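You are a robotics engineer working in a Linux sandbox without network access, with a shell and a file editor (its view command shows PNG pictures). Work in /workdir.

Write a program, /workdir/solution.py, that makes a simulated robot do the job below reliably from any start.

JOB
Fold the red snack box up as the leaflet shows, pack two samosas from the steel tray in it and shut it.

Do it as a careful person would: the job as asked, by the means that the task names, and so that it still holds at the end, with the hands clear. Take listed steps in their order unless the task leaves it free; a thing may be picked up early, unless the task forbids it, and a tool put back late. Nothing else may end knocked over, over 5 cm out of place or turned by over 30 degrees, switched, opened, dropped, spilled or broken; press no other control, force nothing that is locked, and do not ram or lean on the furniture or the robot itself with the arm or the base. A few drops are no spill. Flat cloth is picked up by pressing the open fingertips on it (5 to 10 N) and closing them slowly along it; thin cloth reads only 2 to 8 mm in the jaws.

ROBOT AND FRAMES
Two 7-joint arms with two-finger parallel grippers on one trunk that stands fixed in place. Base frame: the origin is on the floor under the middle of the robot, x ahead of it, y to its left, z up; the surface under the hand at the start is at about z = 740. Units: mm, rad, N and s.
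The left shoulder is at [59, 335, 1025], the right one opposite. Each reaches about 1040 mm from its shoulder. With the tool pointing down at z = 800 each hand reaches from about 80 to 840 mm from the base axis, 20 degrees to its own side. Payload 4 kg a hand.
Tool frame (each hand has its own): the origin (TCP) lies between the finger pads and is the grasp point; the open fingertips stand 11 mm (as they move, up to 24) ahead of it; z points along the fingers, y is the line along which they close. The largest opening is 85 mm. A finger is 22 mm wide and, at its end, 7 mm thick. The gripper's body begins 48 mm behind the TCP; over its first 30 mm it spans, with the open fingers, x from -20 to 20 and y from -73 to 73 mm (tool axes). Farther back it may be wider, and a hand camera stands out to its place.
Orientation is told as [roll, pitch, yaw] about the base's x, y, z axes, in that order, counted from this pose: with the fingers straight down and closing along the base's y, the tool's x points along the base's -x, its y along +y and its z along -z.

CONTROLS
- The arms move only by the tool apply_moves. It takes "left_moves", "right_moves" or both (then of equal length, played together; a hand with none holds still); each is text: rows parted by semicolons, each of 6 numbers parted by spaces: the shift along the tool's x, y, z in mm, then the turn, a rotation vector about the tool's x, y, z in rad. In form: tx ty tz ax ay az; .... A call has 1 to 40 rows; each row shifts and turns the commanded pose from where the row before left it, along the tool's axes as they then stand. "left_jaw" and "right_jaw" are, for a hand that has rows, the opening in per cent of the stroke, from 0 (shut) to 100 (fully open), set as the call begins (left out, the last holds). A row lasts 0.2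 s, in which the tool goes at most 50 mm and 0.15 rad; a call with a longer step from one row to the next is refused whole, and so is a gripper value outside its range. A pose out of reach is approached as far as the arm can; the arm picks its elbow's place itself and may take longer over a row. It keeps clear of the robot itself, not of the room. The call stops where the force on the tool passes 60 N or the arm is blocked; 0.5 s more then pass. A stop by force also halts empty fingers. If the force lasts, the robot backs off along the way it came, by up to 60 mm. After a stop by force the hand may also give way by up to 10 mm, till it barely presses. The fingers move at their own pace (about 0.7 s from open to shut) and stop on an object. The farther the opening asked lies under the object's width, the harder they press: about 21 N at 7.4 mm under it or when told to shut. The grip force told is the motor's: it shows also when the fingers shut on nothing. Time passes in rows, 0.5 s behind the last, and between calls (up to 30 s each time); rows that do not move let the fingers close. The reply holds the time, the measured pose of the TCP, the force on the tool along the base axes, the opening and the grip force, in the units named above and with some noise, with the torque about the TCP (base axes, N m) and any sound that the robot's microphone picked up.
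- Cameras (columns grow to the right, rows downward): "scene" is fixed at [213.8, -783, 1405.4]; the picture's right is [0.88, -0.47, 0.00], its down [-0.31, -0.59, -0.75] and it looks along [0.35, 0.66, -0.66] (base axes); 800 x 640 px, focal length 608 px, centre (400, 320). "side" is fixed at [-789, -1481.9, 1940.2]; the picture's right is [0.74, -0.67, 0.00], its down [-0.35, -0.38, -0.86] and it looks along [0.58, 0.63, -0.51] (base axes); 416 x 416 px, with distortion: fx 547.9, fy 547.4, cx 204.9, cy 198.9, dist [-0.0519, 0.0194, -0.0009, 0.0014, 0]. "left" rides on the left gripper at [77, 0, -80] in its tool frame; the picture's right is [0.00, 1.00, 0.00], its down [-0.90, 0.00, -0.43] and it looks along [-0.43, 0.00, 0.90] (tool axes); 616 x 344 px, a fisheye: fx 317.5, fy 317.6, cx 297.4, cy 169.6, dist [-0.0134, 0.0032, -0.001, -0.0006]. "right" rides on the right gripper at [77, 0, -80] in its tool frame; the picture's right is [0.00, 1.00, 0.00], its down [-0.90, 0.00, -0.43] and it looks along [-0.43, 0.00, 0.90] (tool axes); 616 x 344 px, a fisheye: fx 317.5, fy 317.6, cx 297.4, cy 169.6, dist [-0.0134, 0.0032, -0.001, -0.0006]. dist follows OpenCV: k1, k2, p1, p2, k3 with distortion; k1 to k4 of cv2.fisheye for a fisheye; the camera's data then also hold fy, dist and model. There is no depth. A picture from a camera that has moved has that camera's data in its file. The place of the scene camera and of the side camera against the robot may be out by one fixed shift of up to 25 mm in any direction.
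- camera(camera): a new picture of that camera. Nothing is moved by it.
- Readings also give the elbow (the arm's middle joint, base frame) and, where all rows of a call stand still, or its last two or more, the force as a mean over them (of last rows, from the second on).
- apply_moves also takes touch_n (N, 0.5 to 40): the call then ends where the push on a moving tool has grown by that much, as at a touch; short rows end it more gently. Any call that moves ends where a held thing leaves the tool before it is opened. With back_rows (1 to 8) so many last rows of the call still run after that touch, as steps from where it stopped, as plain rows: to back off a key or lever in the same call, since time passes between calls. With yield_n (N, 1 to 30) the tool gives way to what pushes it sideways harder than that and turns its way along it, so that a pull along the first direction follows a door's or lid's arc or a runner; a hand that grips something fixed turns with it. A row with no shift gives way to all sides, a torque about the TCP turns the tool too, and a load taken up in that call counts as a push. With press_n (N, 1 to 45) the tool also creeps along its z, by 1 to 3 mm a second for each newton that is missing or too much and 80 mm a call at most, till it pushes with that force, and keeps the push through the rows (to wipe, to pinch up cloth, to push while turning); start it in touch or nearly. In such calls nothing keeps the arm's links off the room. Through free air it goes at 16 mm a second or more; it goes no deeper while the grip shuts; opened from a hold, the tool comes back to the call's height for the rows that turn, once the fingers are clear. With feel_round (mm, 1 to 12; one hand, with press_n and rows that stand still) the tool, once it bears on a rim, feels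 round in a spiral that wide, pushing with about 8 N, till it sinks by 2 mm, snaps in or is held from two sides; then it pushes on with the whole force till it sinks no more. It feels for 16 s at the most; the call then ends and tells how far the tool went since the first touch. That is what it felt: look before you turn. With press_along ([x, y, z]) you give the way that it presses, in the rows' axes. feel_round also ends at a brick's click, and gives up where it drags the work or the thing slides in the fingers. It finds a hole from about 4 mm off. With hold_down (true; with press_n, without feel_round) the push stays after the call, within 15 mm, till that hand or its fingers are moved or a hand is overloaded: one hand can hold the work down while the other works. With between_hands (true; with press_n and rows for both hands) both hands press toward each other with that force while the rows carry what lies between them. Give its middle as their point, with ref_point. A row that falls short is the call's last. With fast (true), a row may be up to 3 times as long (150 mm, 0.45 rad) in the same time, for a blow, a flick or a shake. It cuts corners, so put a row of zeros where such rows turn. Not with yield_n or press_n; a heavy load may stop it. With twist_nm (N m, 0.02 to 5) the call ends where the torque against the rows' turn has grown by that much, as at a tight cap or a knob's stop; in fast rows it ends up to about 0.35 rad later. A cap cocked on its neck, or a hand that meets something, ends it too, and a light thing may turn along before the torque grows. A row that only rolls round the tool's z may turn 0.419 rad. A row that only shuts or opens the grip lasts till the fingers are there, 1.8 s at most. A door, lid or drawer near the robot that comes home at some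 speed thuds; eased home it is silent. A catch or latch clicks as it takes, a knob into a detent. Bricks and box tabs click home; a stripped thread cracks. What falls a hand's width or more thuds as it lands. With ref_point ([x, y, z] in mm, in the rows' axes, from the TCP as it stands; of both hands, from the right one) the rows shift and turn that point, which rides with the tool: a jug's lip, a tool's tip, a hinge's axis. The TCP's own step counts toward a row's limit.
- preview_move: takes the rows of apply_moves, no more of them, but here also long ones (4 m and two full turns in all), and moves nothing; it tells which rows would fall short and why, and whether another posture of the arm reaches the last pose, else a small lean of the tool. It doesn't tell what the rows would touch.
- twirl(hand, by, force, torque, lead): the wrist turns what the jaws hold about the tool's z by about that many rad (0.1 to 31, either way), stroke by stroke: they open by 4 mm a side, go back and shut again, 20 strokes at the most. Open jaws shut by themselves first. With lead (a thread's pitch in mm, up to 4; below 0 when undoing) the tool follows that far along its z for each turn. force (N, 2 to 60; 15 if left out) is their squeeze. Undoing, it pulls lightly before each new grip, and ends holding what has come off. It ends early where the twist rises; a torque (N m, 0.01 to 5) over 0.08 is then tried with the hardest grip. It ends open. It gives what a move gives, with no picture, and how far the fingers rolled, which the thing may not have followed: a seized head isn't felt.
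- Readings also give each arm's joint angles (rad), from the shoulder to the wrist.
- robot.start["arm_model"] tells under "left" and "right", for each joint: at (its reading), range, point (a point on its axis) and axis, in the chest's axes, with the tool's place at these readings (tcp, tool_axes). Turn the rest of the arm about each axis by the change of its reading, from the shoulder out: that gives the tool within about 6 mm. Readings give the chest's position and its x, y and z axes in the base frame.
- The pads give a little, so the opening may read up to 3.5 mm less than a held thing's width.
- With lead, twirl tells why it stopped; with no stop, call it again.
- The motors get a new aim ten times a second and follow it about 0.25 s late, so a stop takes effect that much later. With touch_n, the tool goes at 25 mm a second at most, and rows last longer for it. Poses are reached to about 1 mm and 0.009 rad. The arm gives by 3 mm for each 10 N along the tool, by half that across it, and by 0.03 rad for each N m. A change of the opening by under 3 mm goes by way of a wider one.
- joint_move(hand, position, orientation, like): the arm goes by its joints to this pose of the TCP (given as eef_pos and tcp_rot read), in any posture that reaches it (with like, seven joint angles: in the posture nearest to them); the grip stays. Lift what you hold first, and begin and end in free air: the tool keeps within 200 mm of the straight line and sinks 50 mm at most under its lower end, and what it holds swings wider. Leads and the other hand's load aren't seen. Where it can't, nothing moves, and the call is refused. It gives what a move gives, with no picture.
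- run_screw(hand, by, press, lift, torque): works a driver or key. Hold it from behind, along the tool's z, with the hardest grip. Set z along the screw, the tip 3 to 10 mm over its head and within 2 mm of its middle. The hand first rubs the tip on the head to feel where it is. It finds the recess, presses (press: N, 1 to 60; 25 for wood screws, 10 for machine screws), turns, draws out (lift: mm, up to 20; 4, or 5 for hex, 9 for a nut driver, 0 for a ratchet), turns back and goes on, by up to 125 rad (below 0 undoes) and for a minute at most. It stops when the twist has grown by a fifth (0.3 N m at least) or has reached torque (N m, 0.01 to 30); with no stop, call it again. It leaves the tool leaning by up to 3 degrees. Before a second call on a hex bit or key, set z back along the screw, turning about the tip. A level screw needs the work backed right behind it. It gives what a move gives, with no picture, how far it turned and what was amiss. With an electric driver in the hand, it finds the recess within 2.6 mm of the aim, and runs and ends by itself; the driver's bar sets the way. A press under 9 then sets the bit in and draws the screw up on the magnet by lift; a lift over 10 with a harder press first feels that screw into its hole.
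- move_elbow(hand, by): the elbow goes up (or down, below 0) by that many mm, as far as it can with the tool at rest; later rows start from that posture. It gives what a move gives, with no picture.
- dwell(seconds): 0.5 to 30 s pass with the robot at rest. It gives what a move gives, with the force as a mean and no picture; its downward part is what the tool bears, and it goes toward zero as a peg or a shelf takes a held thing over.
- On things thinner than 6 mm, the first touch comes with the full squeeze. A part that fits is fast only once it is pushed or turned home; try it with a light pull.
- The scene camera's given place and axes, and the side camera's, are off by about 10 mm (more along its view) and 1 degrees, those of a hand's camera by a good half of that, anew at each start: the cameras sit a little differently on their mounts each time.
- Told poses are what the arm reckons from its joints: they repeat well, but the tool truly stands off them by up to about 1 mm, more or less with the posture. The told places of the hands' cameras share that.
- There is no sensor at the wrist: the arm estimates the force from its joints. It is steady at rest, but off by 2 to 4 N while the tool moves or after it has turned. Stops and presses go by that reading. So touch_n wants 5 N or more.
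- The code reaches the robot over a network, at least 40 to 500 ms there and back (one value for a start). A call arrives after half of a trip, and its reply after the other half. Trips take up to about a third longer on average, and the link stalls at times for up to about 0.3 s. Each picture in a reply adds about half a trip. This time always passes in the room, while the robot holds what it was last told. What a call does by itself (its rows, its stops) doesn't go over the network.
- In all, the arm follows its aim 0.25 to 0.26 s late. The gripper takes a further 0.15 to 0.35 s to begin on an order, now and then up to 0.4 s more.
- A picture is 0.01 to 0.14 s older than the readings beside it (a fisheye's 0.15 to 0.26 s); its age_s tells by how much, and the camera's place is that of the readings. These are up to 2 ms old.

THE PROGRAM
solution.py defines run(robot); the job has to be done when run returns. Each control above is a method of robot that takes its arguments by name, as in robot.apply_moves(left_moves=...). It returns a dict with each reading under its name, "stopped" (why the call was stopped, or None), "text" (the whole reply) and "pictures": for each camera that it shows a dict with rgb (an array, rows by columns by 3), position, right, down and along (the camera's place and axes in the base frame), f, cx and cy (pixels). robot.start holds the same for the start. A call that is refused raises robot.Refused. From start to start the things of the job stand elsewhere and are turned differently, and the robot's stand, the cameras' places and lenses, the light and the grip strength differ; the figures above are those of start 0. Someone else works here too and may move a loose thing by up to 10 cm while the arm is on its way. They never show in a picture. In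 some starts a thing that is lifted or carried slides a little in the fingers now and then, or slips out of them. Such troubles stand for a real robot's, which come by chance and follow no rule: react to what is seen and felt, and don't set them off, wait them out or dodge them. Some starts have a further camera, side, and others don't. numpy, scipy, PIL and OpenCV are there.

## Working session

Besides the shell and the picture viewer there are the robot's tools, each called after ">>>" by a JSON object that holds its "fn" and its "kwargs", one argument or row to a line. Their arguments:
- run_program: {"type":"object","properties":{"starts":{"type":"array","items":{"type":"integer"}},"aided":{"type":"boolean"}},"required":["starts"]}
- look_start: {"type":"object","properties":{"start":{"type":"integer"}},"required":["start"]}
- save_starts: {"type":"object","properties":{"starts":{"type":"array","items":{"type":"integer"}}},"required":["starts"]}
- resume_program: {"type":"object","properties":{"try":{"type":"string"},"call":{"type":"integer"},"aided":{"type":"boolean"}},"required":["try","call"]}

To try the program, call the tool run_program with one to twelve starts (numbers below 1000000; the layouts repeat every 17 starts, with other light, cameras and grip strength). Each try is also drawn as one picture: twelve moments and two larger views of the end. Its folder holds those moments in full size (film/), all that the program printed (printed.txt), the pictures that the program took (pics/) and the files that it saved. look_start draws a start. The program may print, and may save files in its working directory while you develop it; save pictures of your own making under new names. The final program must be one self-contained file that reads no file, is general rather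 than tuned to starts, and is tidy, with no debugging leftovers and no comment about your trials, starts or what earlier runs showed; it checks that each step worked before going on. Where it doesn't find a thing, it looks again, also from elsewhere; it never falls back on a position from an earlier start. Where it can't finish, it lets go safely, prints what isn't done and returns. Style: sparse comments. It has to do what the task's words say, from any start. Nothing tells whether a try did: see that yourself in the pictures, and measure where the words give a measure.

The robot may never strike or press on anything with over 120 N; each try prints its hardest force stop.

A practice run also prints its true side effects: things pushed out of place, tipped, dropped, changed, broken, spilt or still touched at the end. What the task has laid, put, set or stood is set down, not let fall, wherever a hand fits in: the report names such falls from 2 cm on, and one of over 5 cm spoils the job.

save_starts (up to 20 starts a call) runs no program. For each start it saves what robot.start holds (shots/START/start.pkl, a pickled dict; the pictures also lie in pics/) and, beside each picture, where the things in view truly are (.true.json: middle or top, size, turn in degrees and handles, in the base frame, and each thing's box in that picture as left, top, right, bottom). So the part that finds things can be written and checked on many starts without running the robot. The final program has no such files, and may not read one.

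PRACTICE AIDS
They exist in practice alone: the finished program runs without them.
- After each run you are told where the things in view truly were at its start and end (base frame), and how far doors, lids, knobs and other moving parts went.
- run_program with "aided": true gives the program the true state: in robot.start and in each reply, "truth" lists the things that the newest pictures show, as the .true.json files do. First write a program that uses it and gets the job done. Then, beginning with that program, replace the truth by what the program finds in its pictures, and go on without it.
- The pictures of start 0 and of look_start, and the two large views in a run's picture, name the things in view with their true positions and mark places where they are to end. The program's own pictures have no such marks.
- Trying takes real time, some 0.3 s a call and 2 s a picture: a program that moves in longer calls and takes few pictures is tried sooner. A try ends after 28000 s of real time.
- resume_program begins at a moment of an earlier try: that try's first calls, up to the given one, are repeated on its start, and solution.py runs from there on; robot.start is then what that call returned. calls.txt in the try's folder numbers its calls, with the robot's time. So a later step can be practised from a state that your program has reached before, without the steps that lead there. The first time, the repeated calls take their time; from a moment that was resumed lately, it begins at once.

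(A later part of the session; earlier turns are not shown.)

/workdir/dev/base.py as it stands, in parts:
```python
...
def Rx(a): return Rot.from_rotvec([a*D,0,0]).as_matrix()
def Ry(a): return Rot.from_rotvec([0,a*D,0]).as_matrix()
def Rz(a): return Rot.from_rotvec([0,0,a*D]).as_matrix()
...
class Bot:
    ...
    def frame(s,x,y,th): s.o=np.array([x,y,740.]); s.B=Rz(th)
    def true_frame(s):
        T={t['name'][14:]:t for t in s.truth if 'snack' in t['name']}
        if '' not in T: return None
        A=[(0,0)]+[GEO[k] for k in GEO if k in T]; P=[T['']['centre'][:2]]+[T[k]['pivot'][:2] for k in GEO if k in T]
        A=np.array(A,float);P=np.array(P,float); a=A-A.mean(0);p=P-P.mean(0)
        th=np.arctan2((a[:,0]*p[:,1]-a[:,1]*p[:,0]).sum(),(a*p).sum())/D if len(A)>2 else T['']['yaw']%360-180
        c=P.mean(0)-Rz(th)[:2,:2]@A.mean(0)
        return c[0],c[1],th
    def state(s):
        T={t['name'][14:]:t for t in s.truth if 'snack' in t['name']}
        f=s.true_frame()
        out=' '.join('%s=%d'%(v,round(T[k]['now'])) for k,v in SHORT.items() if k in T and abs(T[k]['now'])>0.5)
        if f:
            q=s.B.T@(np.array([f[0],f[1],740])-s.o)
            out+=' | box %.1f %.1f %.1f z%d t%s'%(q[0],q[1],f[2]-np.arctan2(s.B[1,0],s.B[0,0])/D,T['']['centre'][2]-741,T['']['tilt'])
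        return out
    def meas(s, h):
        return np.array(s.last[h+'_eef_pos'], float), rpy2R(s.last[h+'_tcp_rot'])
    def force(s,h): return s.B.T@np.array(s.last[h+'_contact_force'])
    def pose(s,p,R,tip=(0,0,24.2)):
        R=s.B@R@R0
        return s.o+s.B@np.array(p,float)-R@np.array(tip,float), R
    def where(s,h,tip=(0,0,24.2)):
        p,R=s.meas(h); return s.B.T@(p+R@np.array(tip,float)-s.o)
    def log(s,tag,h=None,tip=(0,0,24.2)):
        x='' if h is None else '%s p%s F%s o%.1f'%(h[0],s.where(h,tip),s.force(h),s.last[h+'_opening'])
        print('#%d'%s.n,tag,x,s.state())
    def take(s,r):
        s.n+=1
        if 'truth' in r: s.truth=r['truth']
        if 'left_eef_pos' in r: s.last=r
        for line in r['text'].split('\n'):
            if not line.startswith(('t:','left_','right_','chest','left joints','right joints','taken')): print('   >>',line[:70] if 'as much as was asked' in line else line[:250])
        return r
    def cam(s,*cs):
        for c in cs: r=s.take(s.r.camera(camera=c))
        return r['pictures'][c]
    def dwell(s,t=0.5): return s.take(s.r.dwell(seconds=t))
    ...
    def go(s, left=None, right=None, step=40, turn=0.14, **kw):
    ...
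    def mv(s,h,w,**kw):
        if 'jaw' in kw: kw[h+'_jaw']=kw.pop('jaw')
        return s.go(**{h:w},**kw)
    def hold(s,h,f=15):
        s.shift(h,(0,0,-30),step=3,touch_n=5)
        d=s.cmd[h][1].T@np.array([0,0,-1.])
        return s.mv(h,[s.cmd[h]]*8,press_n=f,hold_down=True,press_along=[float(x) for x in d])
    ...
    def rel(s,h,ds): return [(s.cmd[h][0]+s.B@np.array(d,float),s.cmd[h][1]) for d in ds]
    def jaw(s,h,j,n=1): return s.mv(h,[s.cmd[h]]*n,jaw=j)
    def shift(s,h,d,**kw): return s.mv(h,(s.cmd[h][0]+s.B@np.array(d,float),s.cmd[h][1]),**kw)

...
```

```bash
cd /workdir && python3 - <<'EOF'
s=open('dev/base.py').read()
s=s.replace("    def jaw(s,h,j,n=1)","""    def sync(s,*hs):
        for h in hs: s.cmd[h]=s.meas(h)
    def jaw(s,h,j,n=1)""")
s=s.replace("if 'as much as was asked' in line else line[:250])","if 0 else line[:250]) if 'as much as was asked' not in line else 0")
s=s.replace("'%s=%d'%(v,round(T[k]['now']))","'%s=%.0f'%(v,T[k]['now'])")
open('dev/base.py','w').write(s)
EOF
cat > dev/t1.py <<'EOF'
def main(robot):
    b=Bot(robot); b.frame(411.4,-45.6,1.8)
    RL=Rx(-30); I=np.eye(3)
    b.go(left=b.pose((70,30,100),RL),right=b.pose((-165,0,100),I),left_jaw=0,right_jaw=0)
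    b.go(left=b.pose((70,30,15),RL),right=b.pose((-160,0,10),I))
    b.hold(L,35); b.log('hold',L)
    b.shift(Rr,(0,0,-20),step=1,touch_n=6); b.log('touch',Rr)
    b.shift(Rr,(0,0,0.3))
    b.shift(Rr,(9,0,0)); b.log('press',Rr)
    b.mv(Rr,b.rel(Rr,[(49*(1-np.cos(a*D)),0,2+49*np.sin(a*D)) for a in (0,4,8,12,16,20,25,30)])); b.log('lift',Rr)
    for a in (45,60,75,90,100,110,120,130,145):
        h=25 if a<125 else 15
        b.mv(Rr,b.pose((-96.5-(h-1.5)/np.tan(a*D)-11 if a<=90 else -96.5-49*np.cos(a*D)-11,0,h),I),step=4); b.log('push %d'%a,Rr)
        b.shift(Rr,(-35 if a<100 else -45,0,0),step=8); b.log('   off')
    b.dwell(10); b.log('10s',Rr)
    b.dwell(30); b.log('40s',Rr)
    b.cam('scene','left')
EOF
cat dev/base.py dev/t1.py > solution.py
```

```text
(no output)
```

>>> {"fn": "run_program", "kwargs": {
  "starts": [14],
  "aided": true
}}

```text
start 14: the program ran to its end; ended at 98 s after 30 calls; force stops 0; side effects: snack box is still touched; picture: runs/008_start14/film.png
truly, at the start (base frame, mm): red snack box middle [411.0, -46.0, 741.0], turned -178.0 degrees; samosa middle [455.0, 287.0, 753.0], turned -8.0 degrees; red snack box inside top [411.0, -48.0, 743.0], turned -178.0 degrees; samosa middle [484.0, 365.0, 753.0], turned 152.0 degrees; steel tray middle [471.0, 327.0, 745.0], turned -20.0 degrees; red snack box left back ear middle [536.0, -157.0, 741.0], turned to 0.0 degrees (shut 90.0, open 0.0); red baby t-shirt middle [723.0, 417.0, 760.0], its own corners (two of the hem, then the upper outer ends) [[679.0, 438.0, 741.0], [711.0, 435.0, 742.0], [661.0, 448.0, 743.0], [754.0, 363.0, 741.0]], the middle of its top edge [730.0, 486.0, 742.0], 28% lying open; red snack box left side middle [533.0,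 -42.0, 741.0], turned to 0.0 degrees (shut 90.0, open 0.0); leaflet middle [742.0, -67.0, 873.0], turned -87.0 degrees; red snack box back wall middle [415.0, -162.0, 741.0], turned to -0.0 degrees (shut 90.0, open 0.0); red snack box left lid wing middle [530.0, -273.0, 741.0], turned to 0.0 degrees (shut 90.0, open 0.0); red snack box lid middle [419.0, -273.0, 741.0], turned to 0.0 degrees (shut 90.0, open 0.0); red snack box left front ear middle [528.0, 76.0, 741.0], turned to -0.0 degrees (shut 90.0, open 0.0); red snack box right back ear middle [294.0, -165.0, 741.0], turned to 0.0 degrees (shut 90.0, open 0.0); red snack box front wall middle [408.0, 70.0, 741.0], turned to -0.0 degrees (shut 90.0, open 0.0); red snack box inner wall middle [406.0, 126.0, 741.0], turned to 0.0 degrees (shut 90.0, open 0.0)
truly, at the end (base frame, mm): red snack box middle [414.0, -48.0, 741.0], turned -178.0 degrees; samosa middle [455.0, 287.0, 753.0], turned -8.0 degrees; red snack box inside top [414.0, -50.0, 743.0], turned -178.0 degrees; samosa middle [484.0, 365.0, 753.0], turned 152.0 degrees; red snack box right side middle [293.0, -52.0, 742.0], turned to 0.0 degrees (shut 90.0, open 0.0); red snack box left side middle [535.0, -44.0, 741.0], turned to 0.1 degrees (shut 90.0, open 0.0); red snack box left front ear middle [531.0, 73.0, 742.0], turned to 0.0 degrees (shut 90.0, open 0.0); red snack box front wall middle [410.0, 68.0, 742.0], turned to 0.1 degrees (shut 90.0, open 0.0); red snack box right front ear middle [289.0, 66.0, 742.0], turned to 0.0 degrees (shut 90.0, open 0.0); red snack box right back ear middle [297.0, -167.0, 742.0], turned to 0.0 degrees (shut 90.0, open 0.0); red snack box wall top middle [409.0, 96.0, 742.0], turned to -0.0 degrees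 (shut 90.0, open 0.0); red snack box inner wall middle [409.0, 123.0, 742.0], turned to -0.0 degrees (shut 90.0, open 0.0); red snack box left back ear middle [538.0, -160.0, 742.0], turned to 0.1 degrees (shut 90.0, open 0.0); red snack box back wall middle [418.0, -164.0, 741.0], turned to 0.1 degrees (shut 90.0, open 0.0); red snack box right lid wing middle [310.0, -282.0, 742.0], turned to -0.0 degrees (shut 90.0, open 0.0); red snack box lid middle [421.0, -275.0, 742.0], turned to -0.1 degrees (shut 90.0, open 0.0)
truly, parts that move: red snack box left back ear turns from 90 (shut) to 0 (open) degrees: 0 at the start, 0 to 0.1 on the way, 0.1 at the end; red snack box left side turns from 90 (shut) to 0 (open) degrees: 0 at the start, 0 to 0.1 on the way, 0.1 at the end; red snack box back wall turns from 90 (shut) to 0 (open) degrees: -0 at the start, -0 to 0.1 on the way, 0.1 at the end; red snack box left lid wing turns from 90 (shut) to 0 (open) degrees: 0 at the start, 0 to 0 on the way, 0 at the end; red snack box lid turns from 90 (shut) to 0 (open) degrees: 0 at the start, -0.1 to 0 on the way, -0.1 at the end; red snack box left front ear turns from 90 (shut) to 0 (open) degrees: -0 at the start, -0 to -0 on the way, 0 at the end; red snack box right back ear turns from 90 (shut) to 0 (open) degrees: 0 at the start, 0 to 0 on the way, 0 at the end; red snack box front wall turns from 90 (shut) to 0 (open) degrees: -0 at the start, -0 to 0.1 on the way, 0.1 at the end
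#4 hold l p[70.  30.   2.8] F[-7.9  9.1 35. ] o0.0  | box 0.4 -0.4 0.0 z0 t0
#5 touch r p[-160.6    0.3   -0.4] F[ 0.9 -0.1  5. ] o0.0  | box 0.4 -0.6 0.0 z0 t0
#7 press r p[-155.9   -0.2    0.4] F[-9.8 -0.6  5.6] o0.0  | box 0.8 -0.8 0.2 z0 t0
#8 lift r p[-145.1   -0.2   26.3] F[-2.  -0.8  0. ] o0.0  | box 1.4 -1.0 0.2 z0 t0
#9 push 45 r p[-131.4    0.2   24.4] F[-1.5 -0.4  2. ] o0.0  | box 1.4 -1.0 0.2 z0 t0
#10    off   | box 1.4 -1.4 0.0 z0 t0
#11 push 60 r p[-120.9    0.3   24.9] F[-1.6  0.3  1.5] o0.0  | box 1.6 -1.4 0.0 z0 t0
#12    off   | box 1.5 -1.6 0.0 z0 t0
#13 push 75 r p[-115.2   -0.    24.4] F[-1.9 -1.1  1.4] o0.0  | box 1.5 -1.6 0.0 z0 t0
#14    off   | box 1.7 -1.9 0.2 z0 t0
#15 push 90 r p[-108.    -0.2   24.7] F[-2.9  1.3  1.2] o0.0  | box 1.7 -1.9 0.2 z0 t0
#16    off   | box 1.7 -1.9 0.2 z0 t0
#17 push 100 r p[-99.5   0.2  24.8] F[-2.   0.2  2.8] o0.0  | box 1.7 -1.9 0.2 z0 t0
#18    off   | box 1.7 -1.9 0.2 z0 t0
#19 push 110 r p[-90.7  -0.5  25.2] F[-2.4 -0.5  0.9] o0.0  | box 1.7 -1.9 0.2 z0 t0
#20    off   | box 1.7 -1.9 0.2 z0 t0
#21 push 120 r p[-83.   -0.5  24.5] F[-1.7  0.4  1.2] o0.0  | box 1.7 -1.9 0.2 z0 t0
#22    off   | box 1.7 -1.9 0.2 z0 t0
#23 push 130 r p[-76.   -0.2  14.8] F[0.1 0.4 1.6] o0.0  | box 1.9 -2.1 0.3 z0 t0
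#24    off   | box 1.9 -2.1 0.3 z0 t0
#25 push 145 r p[-67.4  -0.2  15. ] F[-2.7  0.7  0.3] o0.0  | box 2.1 -2.1 0.3 z0 t0
#26    off   | box 2.1 -2.1 0.3 z0 t0
#27 10s r p[-112.8   -0.3   14.9] F[ 2.   0.7 -1.1] o0.0  | box 2.3 -2.3 0.0 z0 t0
#28 40s r p[-112.8   -0.3   14.9] F[ 0.4  0.5 -0.4] o0.0  | box 2.3 -2.5 0.0 z0 t0
```

```bash
cd /workdir && sed -i "s/'%s=%.0f'%(v,T\[k\]\['now'\])/'%s=%.4g'%(v,T[k]['now'])/" dev/base.py && cat > dev/t1.py <<'EOF'
def main(robot):
    b=Bot(robot); b.frame(411.4,-45.6,1.8)
    RL=Rx(-30); I=np.eye(3)
    b.go(left=b.pose((70,0,100),RL),right=b.pose((-165,0,100),I),left_jaw=0,right_jaw=0)
    b.go(left=b.pose((70,0,15),RL))
    b.shift(L,(0,0,-30),step=3,touch_n=5)
    b.shift(L,(-6,4,-10)); b.log('hold',L)
    b.cam('scene')
    for R,w,pre in ((I,11,7),(Rz(-90),7,7),(Rz(-90),7,11)):
        b.frame(*b.true_frame())
        b.go(right=b.pose((-150-w,0,30),R)); b.sync(Rr)
        b.go(right=b.pose((-150-w,0,6),R))
        b.shift(Rr,(0,0,-20),step=1,touch_n=6); 
        b.shift(Rr,(4.5+pre,0,0.5)); b.log('press',Rr)
        a0=0
        for a in (2,4,6,9,12,16,20,25):
            b.shift(Rr,(49*(np.cos(a0*D)-np.cos(a*D)),0,49*(np.sin(a*D)-np.sin(a0*D)))); a0=a; b.log('%d'%a,Rr)
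        b.shift(Rr,(-25,0,0)); b.log('off',Rr); b.log('',L)
EOF
cat dev/base.py dev/t1.py > solution.py
```

```text
(no output)
```

>>> {"fn": "run_program", "kwargs": {
  "starts": [14],
  "aided": true
}}

```text
start 14: the program ran to its end; ended at 45 s after 44 calls; force stops 0; side effects: snack box is still touched; picture: runs/009_start14/film.png
truly, at the start (base frame, mm): red snack box middle [411.0, -46.0, 741.0], turned -178.0 degrees; samosa middle [455.0, 287.0, 753.0], turned -8.0 degrees; red snack box inside top [411.0, -48.0, 743.0], turned -178.0 degrees; samosa middle [484.0, 365.0, 753.0], turned 152.0 degrees; steel tray middle [471.0, 327.0, 745.0], turned -20.0 degrees; red snack box left back ear middle [536.0, -157.0, 741.0], turned to 0.0 degrees (shut 90.0, open 0.0); red baby t-shirt middle [723.0, 417.0, 760.0], its own corners (two of the hem, then the upper outer ends) [[679.0, 438.0, 741.0], [711.0, 435.0, 742.0], [661.0, 448.0, 743.0], [754.0, 363.0, 741.0]], the middle of its top edge [730.0, 486.0, 742.0], 28% lying open; red snack box left side middle [533.0, -42.0, 741.0], turned to 0.0 degrees (shut 90.0, open 0.0); leaflet middle [742.0, -67.0, 873.0], turned -87.0 degrees; red snack box back wall middle [415.0, -162.0, 741.0], turned to -0.0 degrees (shut 90.0, open 0.0); red snack box left lid wing middle [530.0, -273.0, 741.0], turned to 0.0 degrees (shut 90.0, open 0.0); red snack box lid middle [419.0, -273.0, 741.0], turned to 0.0 degrees (shut 90.0, open 0.0); red snack box left front ear middle [528.0, 76.0, 741.0], turned to -0.0 degrees (shut 90.0, open 0.0); red snack box right back ear middle [294.0, -165.0, 741.0], turned to 0.0 degrees (shut 90.0, open 0.0); red snack box front wall middle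 [408.0, 70.0, 741.0], turned to -0.0 degrees (shut 90.0, open 0.0); red snack box inner wall middle [406.0, 126.0, 741.0], turned to 0.0 degrees (shut 90.0, open 0.0)
truly, at the end (base frame, mm): red snack box middle [435.0, -47.0, 741.0], turned -179.0 degrees; samosa middle [455.0, 287.0, 753.0], turned -8.0 degrees; red snack box inside top [435.0, -49.0, 743.0], turned -179.0 degrees; samosa middle [484.0, 365.0, 753.0], turned 152.0 degrees; red snack box right side middle [314.0, -49.0, 741.0], turned to 0.0 degrees (shut 90.0, open 0.0); red snack box left side middle [556.0, -46.0, 742.0], turned to 1.1 degrees (shut 90.0, open 0.0); red snack box front wall middle [433.0, 69.0, 742.0], turned to 0.0 degrees (shut 90.0, open 0.0); red snack box left front ear middle [554.0, 72.0, 742.0], turned to 0.0 degrees (shut 90.0, open 0.0); red snack box right back ear middle [315.0, -164.0, 742.0], turned to 0.0 degrees (shut 90.0, open 0.0); red snack box right front ear middle [312.0, 69.0, 742.0], turned to 0.1 degrees (shut 90.0, open 0.0); red snack box wall top middle [433.0, 97.0, 742.0], turned to 0.0 degrees (shut 90.0, open 0.0); red snack box back wall middle [436.0, -163.0, 741.0], turned to 0.0 degrees (shut 90.0, open 0.0); red snack box left back ear middle [557.0, -161.0, 742.0], turned to 0.0 degrees (shut 90.0, open 0.0); red snack box inner wall middle [433.0, 124.0, 742.0], turned to -0.0 degrees (shut 90.0, open 0.0); red snack box right lid wing middle [327.0, -279.0, 742.0], turned to 0.0 degrees (shut 90.0, open 0.0); red snack box lid middle [438.0, -274.0, 741.0], turned to -0.0 degrees (shut 90.0, open 0.0)
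truly, parts that move: red snack box left back ear turns from 90 (shut) to 0 (open) degrees: 0 at the start, 0 to 0 on the way, 0 at the end; red snack box left side turns from 90 (shut) to 0 (open) degrees: 0 at the start, 0 to 2.5 on the way, 1.1 at the end; red snack box back wall turns from 90 (shut) to 0 (open) degrees: -0 at the start, -0 to 0.8 on the way, 0 at the end; red snack box left lid wing turns from 90 (shut) to 0 (open) degrees: 0 at the start, 0 to 0.2 on the way, 0.2 at the end; red snack box lid turns from 90 (shut) to 0 (open) degrees: 0 at the start, -0.8 to 0 on the way, -0 at the end; red snack box left front ear turns from 90 (shut) to 0 (open) degrees: -0 at the start, -0 to -0 on the way, 0 at the end; red snack box right back ear turns from 90 (shut) to 0 (open) degrees: 0 at the start, 0 to 0.1 on the way, 0 at the end; red snack box front wall turns from 90 (shut) to 0 (open) degrees: -0 at the start, -0 to 0.1 on the way, 0 at the end
| box 7.0 -0.1 -0.5 z3 t1
#15 16 r p[-148.5    0.5   12.9] F[-3.9  0.  -3.7] o0.0 Sf=1.8 Sn=3.7 | box 7.4 -0.1 -0.3 z3 t2
#16 20 r p[-147.9    0.7   16.4] F[-4.6 -1.2 -4.4] o0.0 Sf=2.5 Sn=4.3 B=0.8 | box 8.0 -0.1 -0.5 z5 t2
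#17 25 r p[-143.9    1.7   21. ] F[ 0.6 -0.8 -3.7] o0.0 Sf=1.1 Sn=0.6 B=0.6 Lid=-0.8 | box 7.8 -0.1 -0.3 z0 t0
#18 off r p[-169.4   -0.    20.4] F[ 1.1  2.3 -1.4] o0.0 Sf=1.1 Sn=0.6 B=0.6 Lid=-0.8 | box 7.8 -0.1 -0.3 z0 t0
#18  l p[69.7  1.   4.6] F[1.  1.  2.7] o0.0 Sf=1.1 Sn=0.6 B=0.6 Lid=-0.8 | box 7.8 -0.1 -0.3 z0 t0
#22 press r p[-145.2   -0.5   -0.2] F[-3.3 -0.5  0.3] o0.0 Sf=1.1 | box 6.2 -0.8 -0.5 z0 t0
#23 2 r p[-144.6   -0.4    1.9] F[-0.9  0.  -0.5] o0.0 Sf=1.1 | box 6.4 -1.0 -0.5 z0 t0
#24 4 r p[-145.1    0.2    3.2] F[-0.5 -0.4 -0.1] o0.0 Sf=1.1 | box 6.4 -1.0 -0.5 z0 t0
#25 6 r p[-145.4    0.2    5.7] F[-0.7  0.4 -1.7] o0.0 Sf=1.1 | box 6.4 -1.0 -0.5 z0 t0
#26 9 r p[-144.2   -0.3    7.7] F[-0.8  0.6 -2.1] o0.0 Sf=1.1 | box 6.4 -1.0 -0.5 z0 t0
#27 12 r p[-144.4   -0.1    9.9] F[-1.3  0.3 -1.7] o0.0 Sf=1.1 | box 6.4 -1.0 -0.5 z0 t0
#28 16 r p[-143.5    0.4   13.8] F[ 1.3 -0.6 -0.5] o0.0 Sf=1.1 | box 6.4 -1.0 -0.5 z0 t0
#29 20 r p[-142.4   -0.1   16.5] F[ 0.1 -0.1  0.6] o0.0 Sf=1.1 | box 6.4 -1.0 -0.5 z0 t0
#30 25 r p[-140.7    0.3   20.6] F[-0.2 -0.6  0.4] o0.0 Sf=1.1 | box 6.4 -1.0 -0.5 z0 t0
#31 off r p[-165.6   -0.3   20.9] F[ 1.2 -1.8  0.7] o0.0 Sf=1.1 | box 6.4 -1.0 -0.5 z0 t0
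#31  l p[61.7  1.4  4.9] F[ 0.5 -0.2  1.2] o0.0 Sf=1.1 | box 6.4 -1.0 -0.5 z0 t0
#35 press r p[-141.4    0.3   -0.4] F[-0.  -1.7 -0.8] o0.0 Sf=1.1 | box 10.2 -1.2 -0.8 z1 t0
#36 2 r p[-141.5   -0.     1.9] F[ 0.8 -1.6 -1.5] o0.0 Sf=1.1 | box 10.2 -1.4 -0.8 z0 t0
#37 4 r p[-141.4    0.1    3.1] F[-1.1 -1.5 -1.5] o0.0 Sf=1.1 | box 10.2 -1.4 -0.8 z0 t0
#38 6 r p[-141.1    0.7    5.5] F[ 0.4 -0.2 -1.7] o0.0 Sf=1.1 | box 10.2 -1.4 -0.8 z0 t0
#39 9 r p[-141.3    0.5    7.4] F[ 0.8  1.  -1.7] o0.0 Sf=1.1 | box 10.2 -1.4 -0.8 z0 t0
#40 12 r p[-140.3    0.4   10. ] F[ 0.9  0.8 -1.3] o0.0 Sf=1.1 | box 10.2 -1.4 -0.8 z0 t0
#41 16 r p[-139.6    0.    13.2] F[-0.1 -1.1 -1.3] o0.0 Sf=1.1 | box 10.2 -1.4 -0.8 z0 t0
#42 20 r p[-138.5   -0.    16.6] F[-0.1 -0.8 -2. ] o0.0 Sf=1.1 | box 10.2 -1.4 -0.8 z0 t0
#43 25 r p[-137.5    0.8   20.7] F[ 0.2  1.1 -1.6] o0.0 Sf=1.1 | box 10.2 -1.4 -0.8 z0 t0
#44 off r p[-161.8   -0.1   20.8] F[ 2.7 -2.6 -1.1] o0.0 Sf=1.1 | box 10.2 -1.4 -0.8 z0 t0
#44  l p[55.3  2.9  5.1] F[-0.1  1.  -0.2] o0.0 Sf=1.1 | box 10.2 -1.4 -0.8 z0 t0
```

```bash
cd /workdir; head -12 $(ls -d runs/* | tail -1)/printed.txt
```

```text
#4 hold l p[68.6  0.9  3.5] F[ 3.2 -2.7 11.6] o0.0  | box -1.0 0.2 0.3 z0 t0
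#9 press r p[-150.8   -0.3   -0.4] F[-2.6  0.3 -0.3] o0.0  | box 5.8 -0.6 -0.3 z0 t0
#10 2 r p[-150.4    0.2    1.3] F[-0.5 -0.9 -3.2] o0.0 Sn=1.1 | box 5.8 -0.4 -0.1 z1 t0
#11 4 r p[-150.1    0.8    2.9] F[-0.9  0.5 -4.4] o0.0 Sn=1.8 | box 6.4 -0.0 -0.3 z1 t0
#12 6 r p[-149.9    0.6    4.5] F[-1.7  1.1 -4.3] o0.0 Sf=0.7 Sn=2 | box 6.6 -0.0 -0.3 z2 t1
#13 9 r p[-149.5    1.     7.1] F[-1.7 -0.6 -3.7] o0.0 Sf=1.2 Sn=2.4 | box 7.0 -0.1 -0.5 z3 t1
#14 12 r p[-149.2    0.8   10.1] F[-1.5 -0.4 -4.2] o0.0 Sf=1.5 Sn=2.8 | box 7.0 -0.1 -0.5 z3 t1
#15 16 r p[-148.5    0.5   12.9] F[-3.9  0.  -3.7] o0.0 Sf=1.8 Sn=3.7 | box 7.4 -0.1 -0.3 z3 t2
#16 20 r p[-147.9    0.7   16.4] F[-4.6 -1.2 -4.4] o0.0 Sf=2.5 Sn=4.3 B=0.8 | box 8.0 -0.1 -0.5 z5 t2
#17 25 r p[-143.9    1.7   21. ] F[ 0.6 -0.8 -3.7] o0.0 Sf=1.1 Sn=0.6 B=0.6 Lid=-0.8 | box 7.8 -0.1 -0.3 z0 t0
#18 off r p[-169.4   -0.    20.4] F[ 1.1  2.3 -1.4] o0.0 Sf=1.1 Sn=0.6 B=0.6 Lid=-0.8 | box 7.8 -0.1 -0.3 z0 t0
#18  l p[69.7  1.   4.6] F[1.  1.  2.7] o0.0 Sf=1.1 Sn=0.6 B=0.6 Lid=-0.8 | box 7.8 -0.1 -0.3 z0 t0
```

```bash
cd /workdir && cat > dev/t1.py <<'EOF'
def main(robot):
    b=Bot(robot); b.frame(411.4,-45.6,1.8); b.state=lambda:''
    I=np.eye(3)
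    b.go(left=b.pose((0,260,100),I),right=b.pose((-10,0,100),I),left_jaw=0,right_jaw=0)
    b.go(right=b.pose((-10,0,10),I))
    b.shift(Rr,(0,0,-20),step=2,touch_n=6); b.log('touch',Rr)
    for k in range(3): b.shift(Rr,(0,0,-3)); b.log('down3',Rr)
    b.dwell(2); b.log('dwell',Rr)
    b.jaw(Rr,0,3); b.log('zero rows',Rr)
    b.shift(L,(0,0,10)); b.log('other moved',Rr)
    b.shift(L,(0,0,10)); b.log('other moved',Rr)
    b.cam('left'); b.dwell(); b.log('cam',Rr)
    b.shift(Rr,(0,0,-5)); b.log('down5',Rr)
    b.shift(Rr,(3,0,0)); b.log('x3',Rr)
    b.shift(Rr,(-3,3,0)); b.log('y3',Rr)
    b.shift(Rr,(0,-3,30)); b.log('up30 (16 expected)',Rr); b.sync(Rr)
    b.go(right=b.pose((-10,0,10),I))
    b.shift(Rr,(0,0,-20),step=2,touch_n=6); b.log('touch',Rr)
    b.mv(Rr,[b.cmd[Rr]]*5,press_n=20); b.log('press20',Rr)
    b.dwell(1); b.log('dwell',Rr)
    b.shift(L,(0,0,10)); b.log('other moved',Rr)
    b.shift(Rr,(0,0,30)); b.log('up30',Rr); b.sync(Rr)
    b.go(right=b.pose((-10,0,10),I))
    b.shift(Rr,(0,0,-20),step=2,touch_n=6); b.log('touch',Rr)
    b.mv(Rr,[b.cmd[Rr]]*5,press_n=20,hold_down=True); b.log('hold20',Rr)
    b.dwell(1); b.log('dwell',Rr)
    b.shift(L,(0,0,10)); b.log('other moved',Rr)
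    b.shift(Rr,(0,0,30)); b.log('up30',Rr); b.sync(Rr)
    b.go(right=b.pose((-10,0,10),I))
    b.shift(Rr,(0,0,-20),step=2,touch_n=6); b.log('touch',Rr)
    b.mv(Rr,[b.cmd[Rr]]*3+b.rel(Rr,[(60,0,0)]),step=10,press_n=8); b.log('drag',Rr)
    print(Bot.state(b))
    b.shift(Rr,(0,0,30)); b.log('up30',Rr); b.sync(Rr)
EOF
cat dev/base.py dev/t1.py > solution.py
```

```text
(no output)
```

>>> {"fn": "run_program", "kwargs": {
  "starts": [14],
  "aided": true
}}

```text
start 14: the program ran to its end; ended at 38 s after 32 calls; force stops 0; side effects: none; picture: runs/010_start14/film.png
truly, at the start (base frame, mm): red snack box middle [411.0, -46.0, 741.0], turned -178.0 degrees; samosa middle [455.0, 287.0, 753.0], turned -8.0 degrees; red snack box inside top [411.0, -48.0, 743.0], turned -178.0 degrees; samosa middle [484.0, 365.0, 753.0], turned 152.0 degrees; steel tray middle [471.0, 327.0, 745.0], turned -20.0 degrees; red snack box left back ear middle [536.0, -157.0, 741.0], turned to 0.0 degrees (shut 90.0, open 0.0); red baby t-shirt middle [723.0, 417.0, 760.0], its own corners (two of the hem, then the upper outer ends) [[679.0, 438.0, 741.0], [711.0, 435.0, 742.0], [661.0, 448.0, 743.0], [754.0, 363.0, 741.0]], the middle of its top edge [730.0, 486.0, 742.0], 28% lying open; red snack box left side middle [533.0, -42.0, 741.0], turned to 0.0 degrees (shut 90.0, open 0.0); leaflet middle [742.0, -67.0, 873.0], turned -87.0 degrees; red snack box back wall middle [415.0, -162.0, 741.0], turned to -0.0 degrees (shut 90.0, open 0.0); red snack box left lid wing middle [530.0, -273.0, 741.0], turned to 0.0 degrees (shut 90.0, open 0.0); red snack box lid middle [419.0, -273.0, 741.0], turned to 0.0 degrees (shut 90.0, open 0.0); red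 snack box left front ear middle [528.0, 76.0, 741.0], turned to -0.0 degrees (shut 90.0, open 0.0); red snack box right back ear middle [294.0, -165.0, 741.0], turned to 0.0 degrees (shut 90.0, open 0.0); red snack box front wall middle [408.0, 70.0, 741.0], turned to -0.0 degrees (shut 90.0, open 0.0); red snack box inner wall middle [406.0, 126.0, 741.0], turned to 0.0 degrees (shut 90.0, open 0.0)
truly, at the end (base frame, mm): red snack box middle [445.0, -43.0, 741.0], turned -180.0 degrees; samosa middle [455.0, 287.0, 753.0], turned -8.0 degrees; red snack box inside top [445.0, -45.0, 743.0], turned -180.0 degrees; samosa middle [484.0, 365.0, 753.0], turned 152.0 degrees; red snack box left side middle [566.0, -43.0, 742.0], turned to 0.2 degrees (shut 90.0, open 0.0); red snack box back wall middle [445.0, -160.0, 741.0], turned to 0.0 degrees (shut 90.0, open 0.0); red snack box front wall middle [445.0, 73.0, 742.0], turned to 0.0 degrees (shut 90.0, open 0.0); red snack box right side middle [324.0, -43.0, 742.0], turned to 0.1 degrees (shut 90.0, open 0.0); red snack box wall top middle [445.0, 101.0, 742.0], turned to -0.0 degrees (shut 90.0, open 0.0); red snack box left back ear middle [566.0, -159.0, 742.0], turned to 0.2 degrees (shut 90.0, open 0.0); red snack box left front ear middle [566.0, 74.0, 742.0], turned to 0.1 degrees (shut 90.0, open 0.0); red snack box inner wall middle [445.0, 128.0, 742.0], turned to -0.0 degrees (shut 90.0, open 0.0); red snack box right back ear middle [324.0, -159.0, 742.0], turned to 0.1 degrees (shut 90.0, open 0.0); red snack box right front ear middle [324.0, 74.0, 742.0], turned to 0.0 degrees (shut 90.0, open 0.0); steel tray middle [471.0, 327.0, 745.0], turned -20.0 degrees; red snack box lid middle [445.0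, -271.0, 741.0], turned to -0.0 degrees (shut 90.0, open 0.0)
truly, parts that move: red snack box left back ear turns from 90 (shut) to 0 (open) degrees: 0 at the start, 0 to 0.2 on the way, 0.2 at the end; red snack box left side turns from 90 (shut) to 0 (open) degrees: 0 at the start, 0 to 0.2 on the way, 0.2 at the end; red snack box back wall turns from 90 (shut) to 0 (open) degrees: -0 at the start, -0 to 0.1 on the way, 0 at the end; red snack box left lid wing turns from 90 (shut) to 0 (open) degrees: 0 at the start, 0 to 0 on the way, 0 at the end; red snack box lid turns from 90 (shut) to 0 (open) degrees: 0 at the start, 0 to 0 on the way, -0 at the end; red snack box left front ear turns from 90 (shut) to 0 (open) degrees: -0 at the start, -0 to 0.1 on the way, 0.1 at the end; red snack box right back ear turns from 90 (shut) to 0 (open) degrees: 0 at the start, 0 to 0.1 on the way, 0.1 at the end; red snack box front wall turns from 90 (shut) to 0 (open) degrees: -0 at the start, -0 to -0 on the way, 0 at the end
#3 touch r p[-9.9  0.3  2.6] F[-0.5  2.8  1.8] o0.0 
#4 down3 r p[-9.8  0.3  2.5] F[-1.5  1.5  7.9] o0.0 
#5 down3 r p[-9.8  0.4  2.3] F[-3.   0.6 14.5] o0.0 
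#6 down3 r p[-9.9  0.4  2.2] F[-4.7 -0.7 21. ] o0.0 
#7 dwell r p[-9.8  0.4  2.2] F[-4.6 -0.5 20.7] o0.0 
#8 zero rows r p[-9.8  0.4  2.2] F[-4.5 -0.4 20.9] o0.0 
#9 other moved r p[-9.8  0.4  2.2] F[-4.3 -0.3 20.9] o0.0 
#10 other moved r p[-9.8  0.4  2.2] F[-4.4 -0.4 20.9] o0.0 
#12 cam r p[-9.8  0.4  2.2] F[-4.1 -0.5 21. ] o0.0 
#13 down5 r p[-9.8  0.5  2.1] F[-6.6 -2.5 31.7] o0.0 
#14 x3 r p[-9.8  0.5  2.1] F[-11.1  -2.5  33.5] o0.0 
#15 y3 r p[-9.7  0.5  2.1] F[-6.  -7.7 33.2] o0.0 
#16 up30 (16 expected) r p[-10.8   0.4  18.8] F[0.2 2.6 1. ] o0.0 
#18 touch r p[-9.5  0.2  2.7] F[0.1 1.8 0.2] o0.0 
#19 press20 r p[-9.4  0.3  2.3] F[-4.4 -2.1 20.6] o0.0 
#20 dwell r p[-9.4  0.3  2.3] F[-4.4 -2.2 20.8] o0.0 
#21 other moved r p[-9.4  0.3  2.3] F[-4.5 -2.1 20.6] o0.0 
#22 up30 r p[-8.9  0.3 22.7] F[ 1.   0.4 -2.8] o0.0 
#24 touch r p[-10.2  -0.1   2.5] F[-1.9  0.6  1.8] o0.0 
#25 hold20 r p[-10.3   0.1   2.2] F[-5.2 -2.9 19. ] o0.0 
#26 dwell r p[-10.2   0.    2.2] F[-5.4 -2.9 19. ] o0.0 
#27 other moved r p[-10.2   0.    2.2] F[-5.1 -3.  19.1] o0.0 
#28 up30 r p[-10.5  -0.2  23.4] F[-1.4  0.8 -0.3] o0.0 
#30 touch r p[-9.7 -0.6  2.4] F[-0.2 -0.9  1.4] o0.0 
#31 drag r p[49.5  1.5  2.7] F[-7.1 -0.7  6.4] o0.0 
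 | box 33.5 1.3 -1.8 z0 t0
#32 up30 r p[51.2 -0.2 27.5] F[ 1.  -0.3 -2.3] o0.0
```

```bash
cd /workdir && cat > dev/t1.py <<'EOF'
def main(robot):
    b=Bot(robot); b.frame(411.4,-45.6,1.8)
    RL=Rx(-20)@Ry(15); I=np.eye(3)
    b.go(left=b.pose((10,40,100),RL),right=b.pose((-165,0,100),I),left_jaw=0,right_jaw=0)
    b.go(left=b.pose((10,40,15),RL))
    b.hold(L,30); b.log('hold',L)
    b.cam('scene')
    for R,w,pre in ((I,11,6),(Rz(-90),7,6)):
        b.frame(*b.true_frame())
        b.go(right=b.pose((-150-w,0,30),R)); b.sync(Rr)
        b.go(right=b.pose((-150-w,0,6),R))
        b.shift(Rr,(0,0,-20),step=1,touch_n=6); 
        b.shift(Rr,(4.5+pre,0,0.5)); b.log('press',Rr)
        a0=0
        for a in (2,4,6,9,12,16,20,25,30,35,40):
            b.shift(Rr,(49*(np.cos(a0*D)-np.cos(a*D)),0,49*(np.sin(a*D)-np.sin(a0*D)))); a0=a; b.log('%d'%a,Rr)
        b.shift(Rr,(-35,0,0)); b.log('off',Rr); b.log('',L)
        if 'Sn' in b.state(): break
EOF
cat dev/base.py dev/t1.py > solution.py
```

```text
(no output)
```

>>> {"fn": "run_program", "kwargs": {
  "starts": [14],
  "aided": true
}}

```text
start 14: the program ran to its end; ended at 40 s after 37 calls; force stops 0; side effects: snack box is still touched; picture: runs/011_start14/film.png
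truly, at the start (base frame, mm): red snack box middle [411.0, -46.0, 741.0], turned -178.0 degrees; samosa middle [455.0, 287.0, 753.0], turned -8.0 degrees; red snack box inside top [411.0, -48.0, 743.0], turned -178.0 degrees; samosa middle [484.0, 365.0, 753.0], turned 152.0 degrees; steel tray middle [471.0, 327.0, 745.0], turned -20.0 degrees; red snack box left back ear middle [536.0, -157.0, 741.0], turned to 0.0 degrees (shut 90.0, open 0.0); red baby t-shirt middle [723.0, 417.0, 760.0], its own corners (two of the hem, then the upper outer ends) [[679.0, 438.0, 741.0], [711.0, 435.0, 742.0], [661.0, 448.0, 743.0], [754.0, 363.0, 741.0]], the middle of its top edge [730.0, 486.0, 742.0], 28% lying open; red snack box left side middle [533.0, -42.0, 741.0], turned to 0.0 degrees (shut 90.0, open 0.0); leaflet middle [742.0, -67.0, 873.0], turned -87.0 degrees; red snack box back wall middle [415.0, -162.0, 741.0], turned to -0.0 degrees (shut 90.0, open 0.0); red snack box left lid wing middle [530.0, -273.0, 741.0], turned to 0.0 degrees (shut 90.0, open 0.0); red snack box lid middle [419.0, -273.0, 741.0], turned to 0.0 degrees (shut 90.0, open 0.0); red snack box left front ear middle [528.0, 76.0, 741.0], turned to -0.0 degrees (shut 90.0, open 0.0); red snack box right back ear middle [294.0, -165.0, 741.0], turned to 0.0 degrees (shut 90.0, open 0.0); red snack box front wall middle [408.0, 70.0, 741.0], turned to -0.0 degrees (shut 90.0, open 0.0); red snack box inner wall middle [406.0, 126.0, 741.0], turned to 0.0 degrees (shut 90.0, open 0.0)
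truly, at the end (base frame, mm): red snack box middle [415.0, -48.0, 741.0], turned -178.0 degrees; samosa middle [455.0, 287.0, 753.0], turned -8.0 degrees; red snack box inside top [415.0, -49.0, 743.0], turned -178.0 degrees; samosa middle [484.0, 365.0, 753.0], turned 152.0 degrees; red snack box front wall middle [410.0, 69.0, 742.0], turned to 0.0 degrees (shut 90.0, open 0.0); red snack box right side middle [294.0, -53.0, 741.0], turned to 0.0 degrees (shut 90.0, open 0.0); red snack box wall top middle [409.0, 96.0, 742.0], turned to -0.0 degrees (shut 90.0, open 0.0); red snack box left side middle [536.0, -43.0, 741.0], turned to 0.0 degrees (shut 90.0, open 0.0); red snack box inner wall middle [408.0, 124.0, 742.0], turned to -0.0 degrees (shut 90.0, open 0.0); red snack box left front ear middle [531.0, 75.0, 742.0], turned to 0.0 degrees (shut 90.0, open 0.0); red snack box right back ear middle [299.0, -168.0, 742.0], turned to 0.1 degrees (shut 90.0, open 0.0); red snack box right front ear middle [289.0, 65.0, 742.0], turned to 0.0 degrees (shut 90.0, open 0.0); red snack box back wall middle [419.0, -164.0, 741.0], turned to 0.0 degrees (shut 90.0, open 0.0); red snack box left back ear middle [540.0, -158.0, 742.0], turned to 0.0 degrees (shut 90.0, open 0.0); red snack box right lid wing middle [313.0, -283.0, 742.0], turned to -0.0 degrees (shut 90.0, open 0.0); red snack box lid middle [424.0, -275.0, 742.0], turned to -0.0 degrees (shut 90.0, open 0.0)
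truly, parts that move: red snack box left back ear turns from 90 (shut) to 0 (open) degrees: 0 at the start, 0 to 0 on the way, 0 at the end; red snack box left side turns from 90 (shut) to 0 (open) degrees: 0 at the start, 0 to 0 on the way, 0 at the end; red snack box back wall turns from 90 (shut) to 0 (open) degrees: -0 at the start, -0 to -0 on the way, 0 at the end; red snack box left lid wing turns from 90 (shut) to 0 (open) degrees: 0 at the start, 0 to 0 on the way, 0 at the end; red snack box lid turns from 90 (shut) to 0 (open) degrees: 0 at the start, 0 to 0 on the way, -0 at the end; red snack box left front ear turns from 90 (shut) to 0 (open) degrees: -0 at the start, -0 to -0 on the way, 0 at the end; red snack box right back ear turns from 90 (shut) to 0 (open) degrees: 0 at the start, 0 to 0.1 on the way, 0.1 at the end; red snack box front wall turns from 90 (shut) to 0 (open) degrees: -0 at the start, -0 to -0 on the way, 0 at the end
#4 hold l p[ 9.5 40.5  5.2] F[-7.5  8.3 30.1] o0.0  | box -0.2 -0.2 0.0 z0 t0
#9 press r p[-154.8   -0.9   -0.2] F[-10.4   0.5  -0.2] o0.0  | box 1.6 -0.9 0.2 z0 t0
#10 2 r p[-154.6   -1.1    0.9] F[-10.   -0.2  -1.9] o0.0 Sn=1.2 | box 2.2 -0.9 0.3 z0 t0
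#11 4 r p[-154.4   -1.4    2.1] F[-9.2 -0.  -4.1] o0.0 Sn=2.4 | box 2.2 -0.9 0.3 z0 t0
#12 6 r p[-154.2   -1.5    3.9] F[-8.6 -0.  -4.4] o0.0 Sn=4.4 | box 2.2 -0.9 0.3 z0 t0
#13 9 r p[-153.9   -1.3    6.5] F[-9.1  0.5 -5.8] o0.0 Sn=7 | box 2.2 -0.9 0.3 z0 t0
#14 12 r p[-153.7   -1.     8.8] F[-10.2  -0.1  -5.4] o0.0 Sn=8 | box 2.4 -1.1 0.5 z0 t0
#15 16 r p[-148.6   -0.    13. ] F[-1.7  1.  -2.9] o0.0  | box 2.4 -1.3 0.5 z0 t0
#16 20 r p[-147.9   -0.4   16.5] F[-2.   1.6 -3.4] o0.0  | box 2.4 -1.3 0.5 z0 t0
#17 25 r p[-145.7    0.1   20.3] F[-2.8  1.5 -2.7] o0.0  | box 2.4 -1.3 0.5 z0 t0
#18 30 r p[-144.3   -0.    24.1] F[-3.2  1.9 -4.8] o0.0  | box 2.4 -1.3 0.5 z0 t0
#19 35 r p[-141.2    0.4   28.3] F[-3.   0.9 -4. ] o0.0  | box 2.4 -1.3 0.5 z0 t0
#20 40 r p[-139.3   -0.3   31.3] F[-3.8  0.8 -4. ] o0.0  | box 2.4 -1.5 0.5 z0 t0
#21 off r p[-174.2    0.1   31.2] F[ 0.1  3.  -2.9] o0.0  | box 2.4 -1.5 0.5 z0 t0
#21  l p[11.9 39.2  5.2] F[-3.9  6.2 28.9] o0.0  | box 2.4 -1.5 0.5 z0 t0
#25 press r p[-150.4   -0.3   -0.1] F[-10.    0.3  -0.8] o0.0  | box 0.2 -0.2 -0.2 z0 t0
#26 2 r p[-150.1   -1.     0.5] F[-7.7 -0.3 -1.9] o0.0  | box 0.8 -0.4 -0.2 z0 t0
#27 4 r p[-149.8   -1.2    2.4] F[-7.3 -0.  -2.6] o0.0 Sn=2.8 | box 1.0 -0.4 -0.2 z0 t0
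#28 6 r p[-149.8   -1.1    3.6] F[-6.9  0.2 -3.1] o0.0 Sn=4.1 | box 1.0 -0.6 0.0 z0 t0
#29 9 r p[-149.5   -1.3    6.4] F[-6.5 -1.2 -3.9] o0.0 Sn=7.4 | box 1.0 -0.6 0.0 z0 t0
#30 12 r p[-144.7    0.6   10.1] F[ 1.  -1.8 -1.6] o0.0  | box 1.0 -0.6 0.0 z0 t0
#31 16 r p[-144.2    0.2   13.6] F[-0.8 -0.4 -3.8] o0.0  | box 1.0 -0.6 0.0 z0 t0
#32 20 r p[-143.3    0.    16.7] F[-1.2 -0.1 -3.2] o0.0  | box 1.0 -0.6 0.0 z0 t0
#33 25 r p[-141.6    0.1   20.5] F[-1.5 -0.2 -3.9] o0.0  | box 1.0 -0.6 0.0 z0 t0
#34 30 r p[-139.    -0.2   24.7] F[-1.3 -1.7 -4.5] o0.0  | box 1.0 -0.6 0.0 z0 t0
#35 35 r p[-137.3   -0.2   27.8] F[ 0.6 -2.  -4.9] o0.0  | box 1.0 -0.6 0.0 z0 t0
#36 40 r p[-134.5   -0.3   31.3] F[ 0.2 -0.8 -3.6] o0.0  | box 1.0 -0.6 0.0 z0 t0
#37 off r p[-170.4   -1.2   31.5] F[ 2.9 -0.  -3.6] o0.0  | box 1.0 -0.6 0.0 z0 t0
#37  l p[10.3 40.   5. ] F[-3.9  5.5 30.6] o0.0  | box 1.0 -0.6 0.0 z0 t0
```

```bash
cd /workdir && python3 - <<'EOF'
s=open('dev/base.py').read()
s=s.replace("    def jaw(s,h,j,n=1)","""    def log2(s,tag,tip=(0,0,24.2)):
        print('#%d'%s.n,tag,' '.join('%s%s F%s'%(h[0],s.where(h,tip),s.force(h)) for h in (L,Rr)),s.state())
    def jaw(s,h,j,n=1)""")
open('dev/base.py','w').write(s)
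EOF
cat > dev/t1.py <<'EOF'
def main(robot):
    b=Bot(robot); b.frame(411.4,-45.6,1.8)
    RL=Rz(-90); RR=Rz(90)
    b.go(left=b.pose((158,20,150),RL),right=b.pose((-158,-20,150),RR),left_jaw=0,right_jaw=0)
    b.go(left=b.pose((158,20,8),RL),right=b.pose((-158,-20,8),RR)); b.log2('above')
    b.cam('scene')
    def both(u,h,**kw): b.go(left=b.pose((u,20,h),RL),right=b.pose((-u,-20,h),RR),**kw)
    RL=Rz(-90)
    def both(u,h,**kw): b.go(left=b.pose((u,0,h),RL),right=b.pose((-u,0,h),RR),**kw)
    both(158,8); both(158,-1,step=3); b.log2('down')
    pre=12
    both(152.5-pre,-1,step=3); b.log2('press')
    for a in (3,6,9,12,16,20,25,30):
        both(152.5-pre-49*(1-np.cos(a*D)),49*np.sin(a*D)); b.log2('%d'%a)
    for a in (45,60,75,90,105,120,135):
        h=25
        both(96.5+(h-1.5)/np.tan(a*D)+7 if a<=90 else 96.5+49*np.cos(a*D)+7,h,step=4); b.log2('push %d'%a)
        both(160 if a<80 else 140,h,step=8); b.log('   off')
    b.dwell(10); b.log('10s')
    b.dwell(30); b.log('40s')
    b.cam('scene')
EOF
cat dev/base.py dev/t1.py > solution.py
```

```text
(no output)
```

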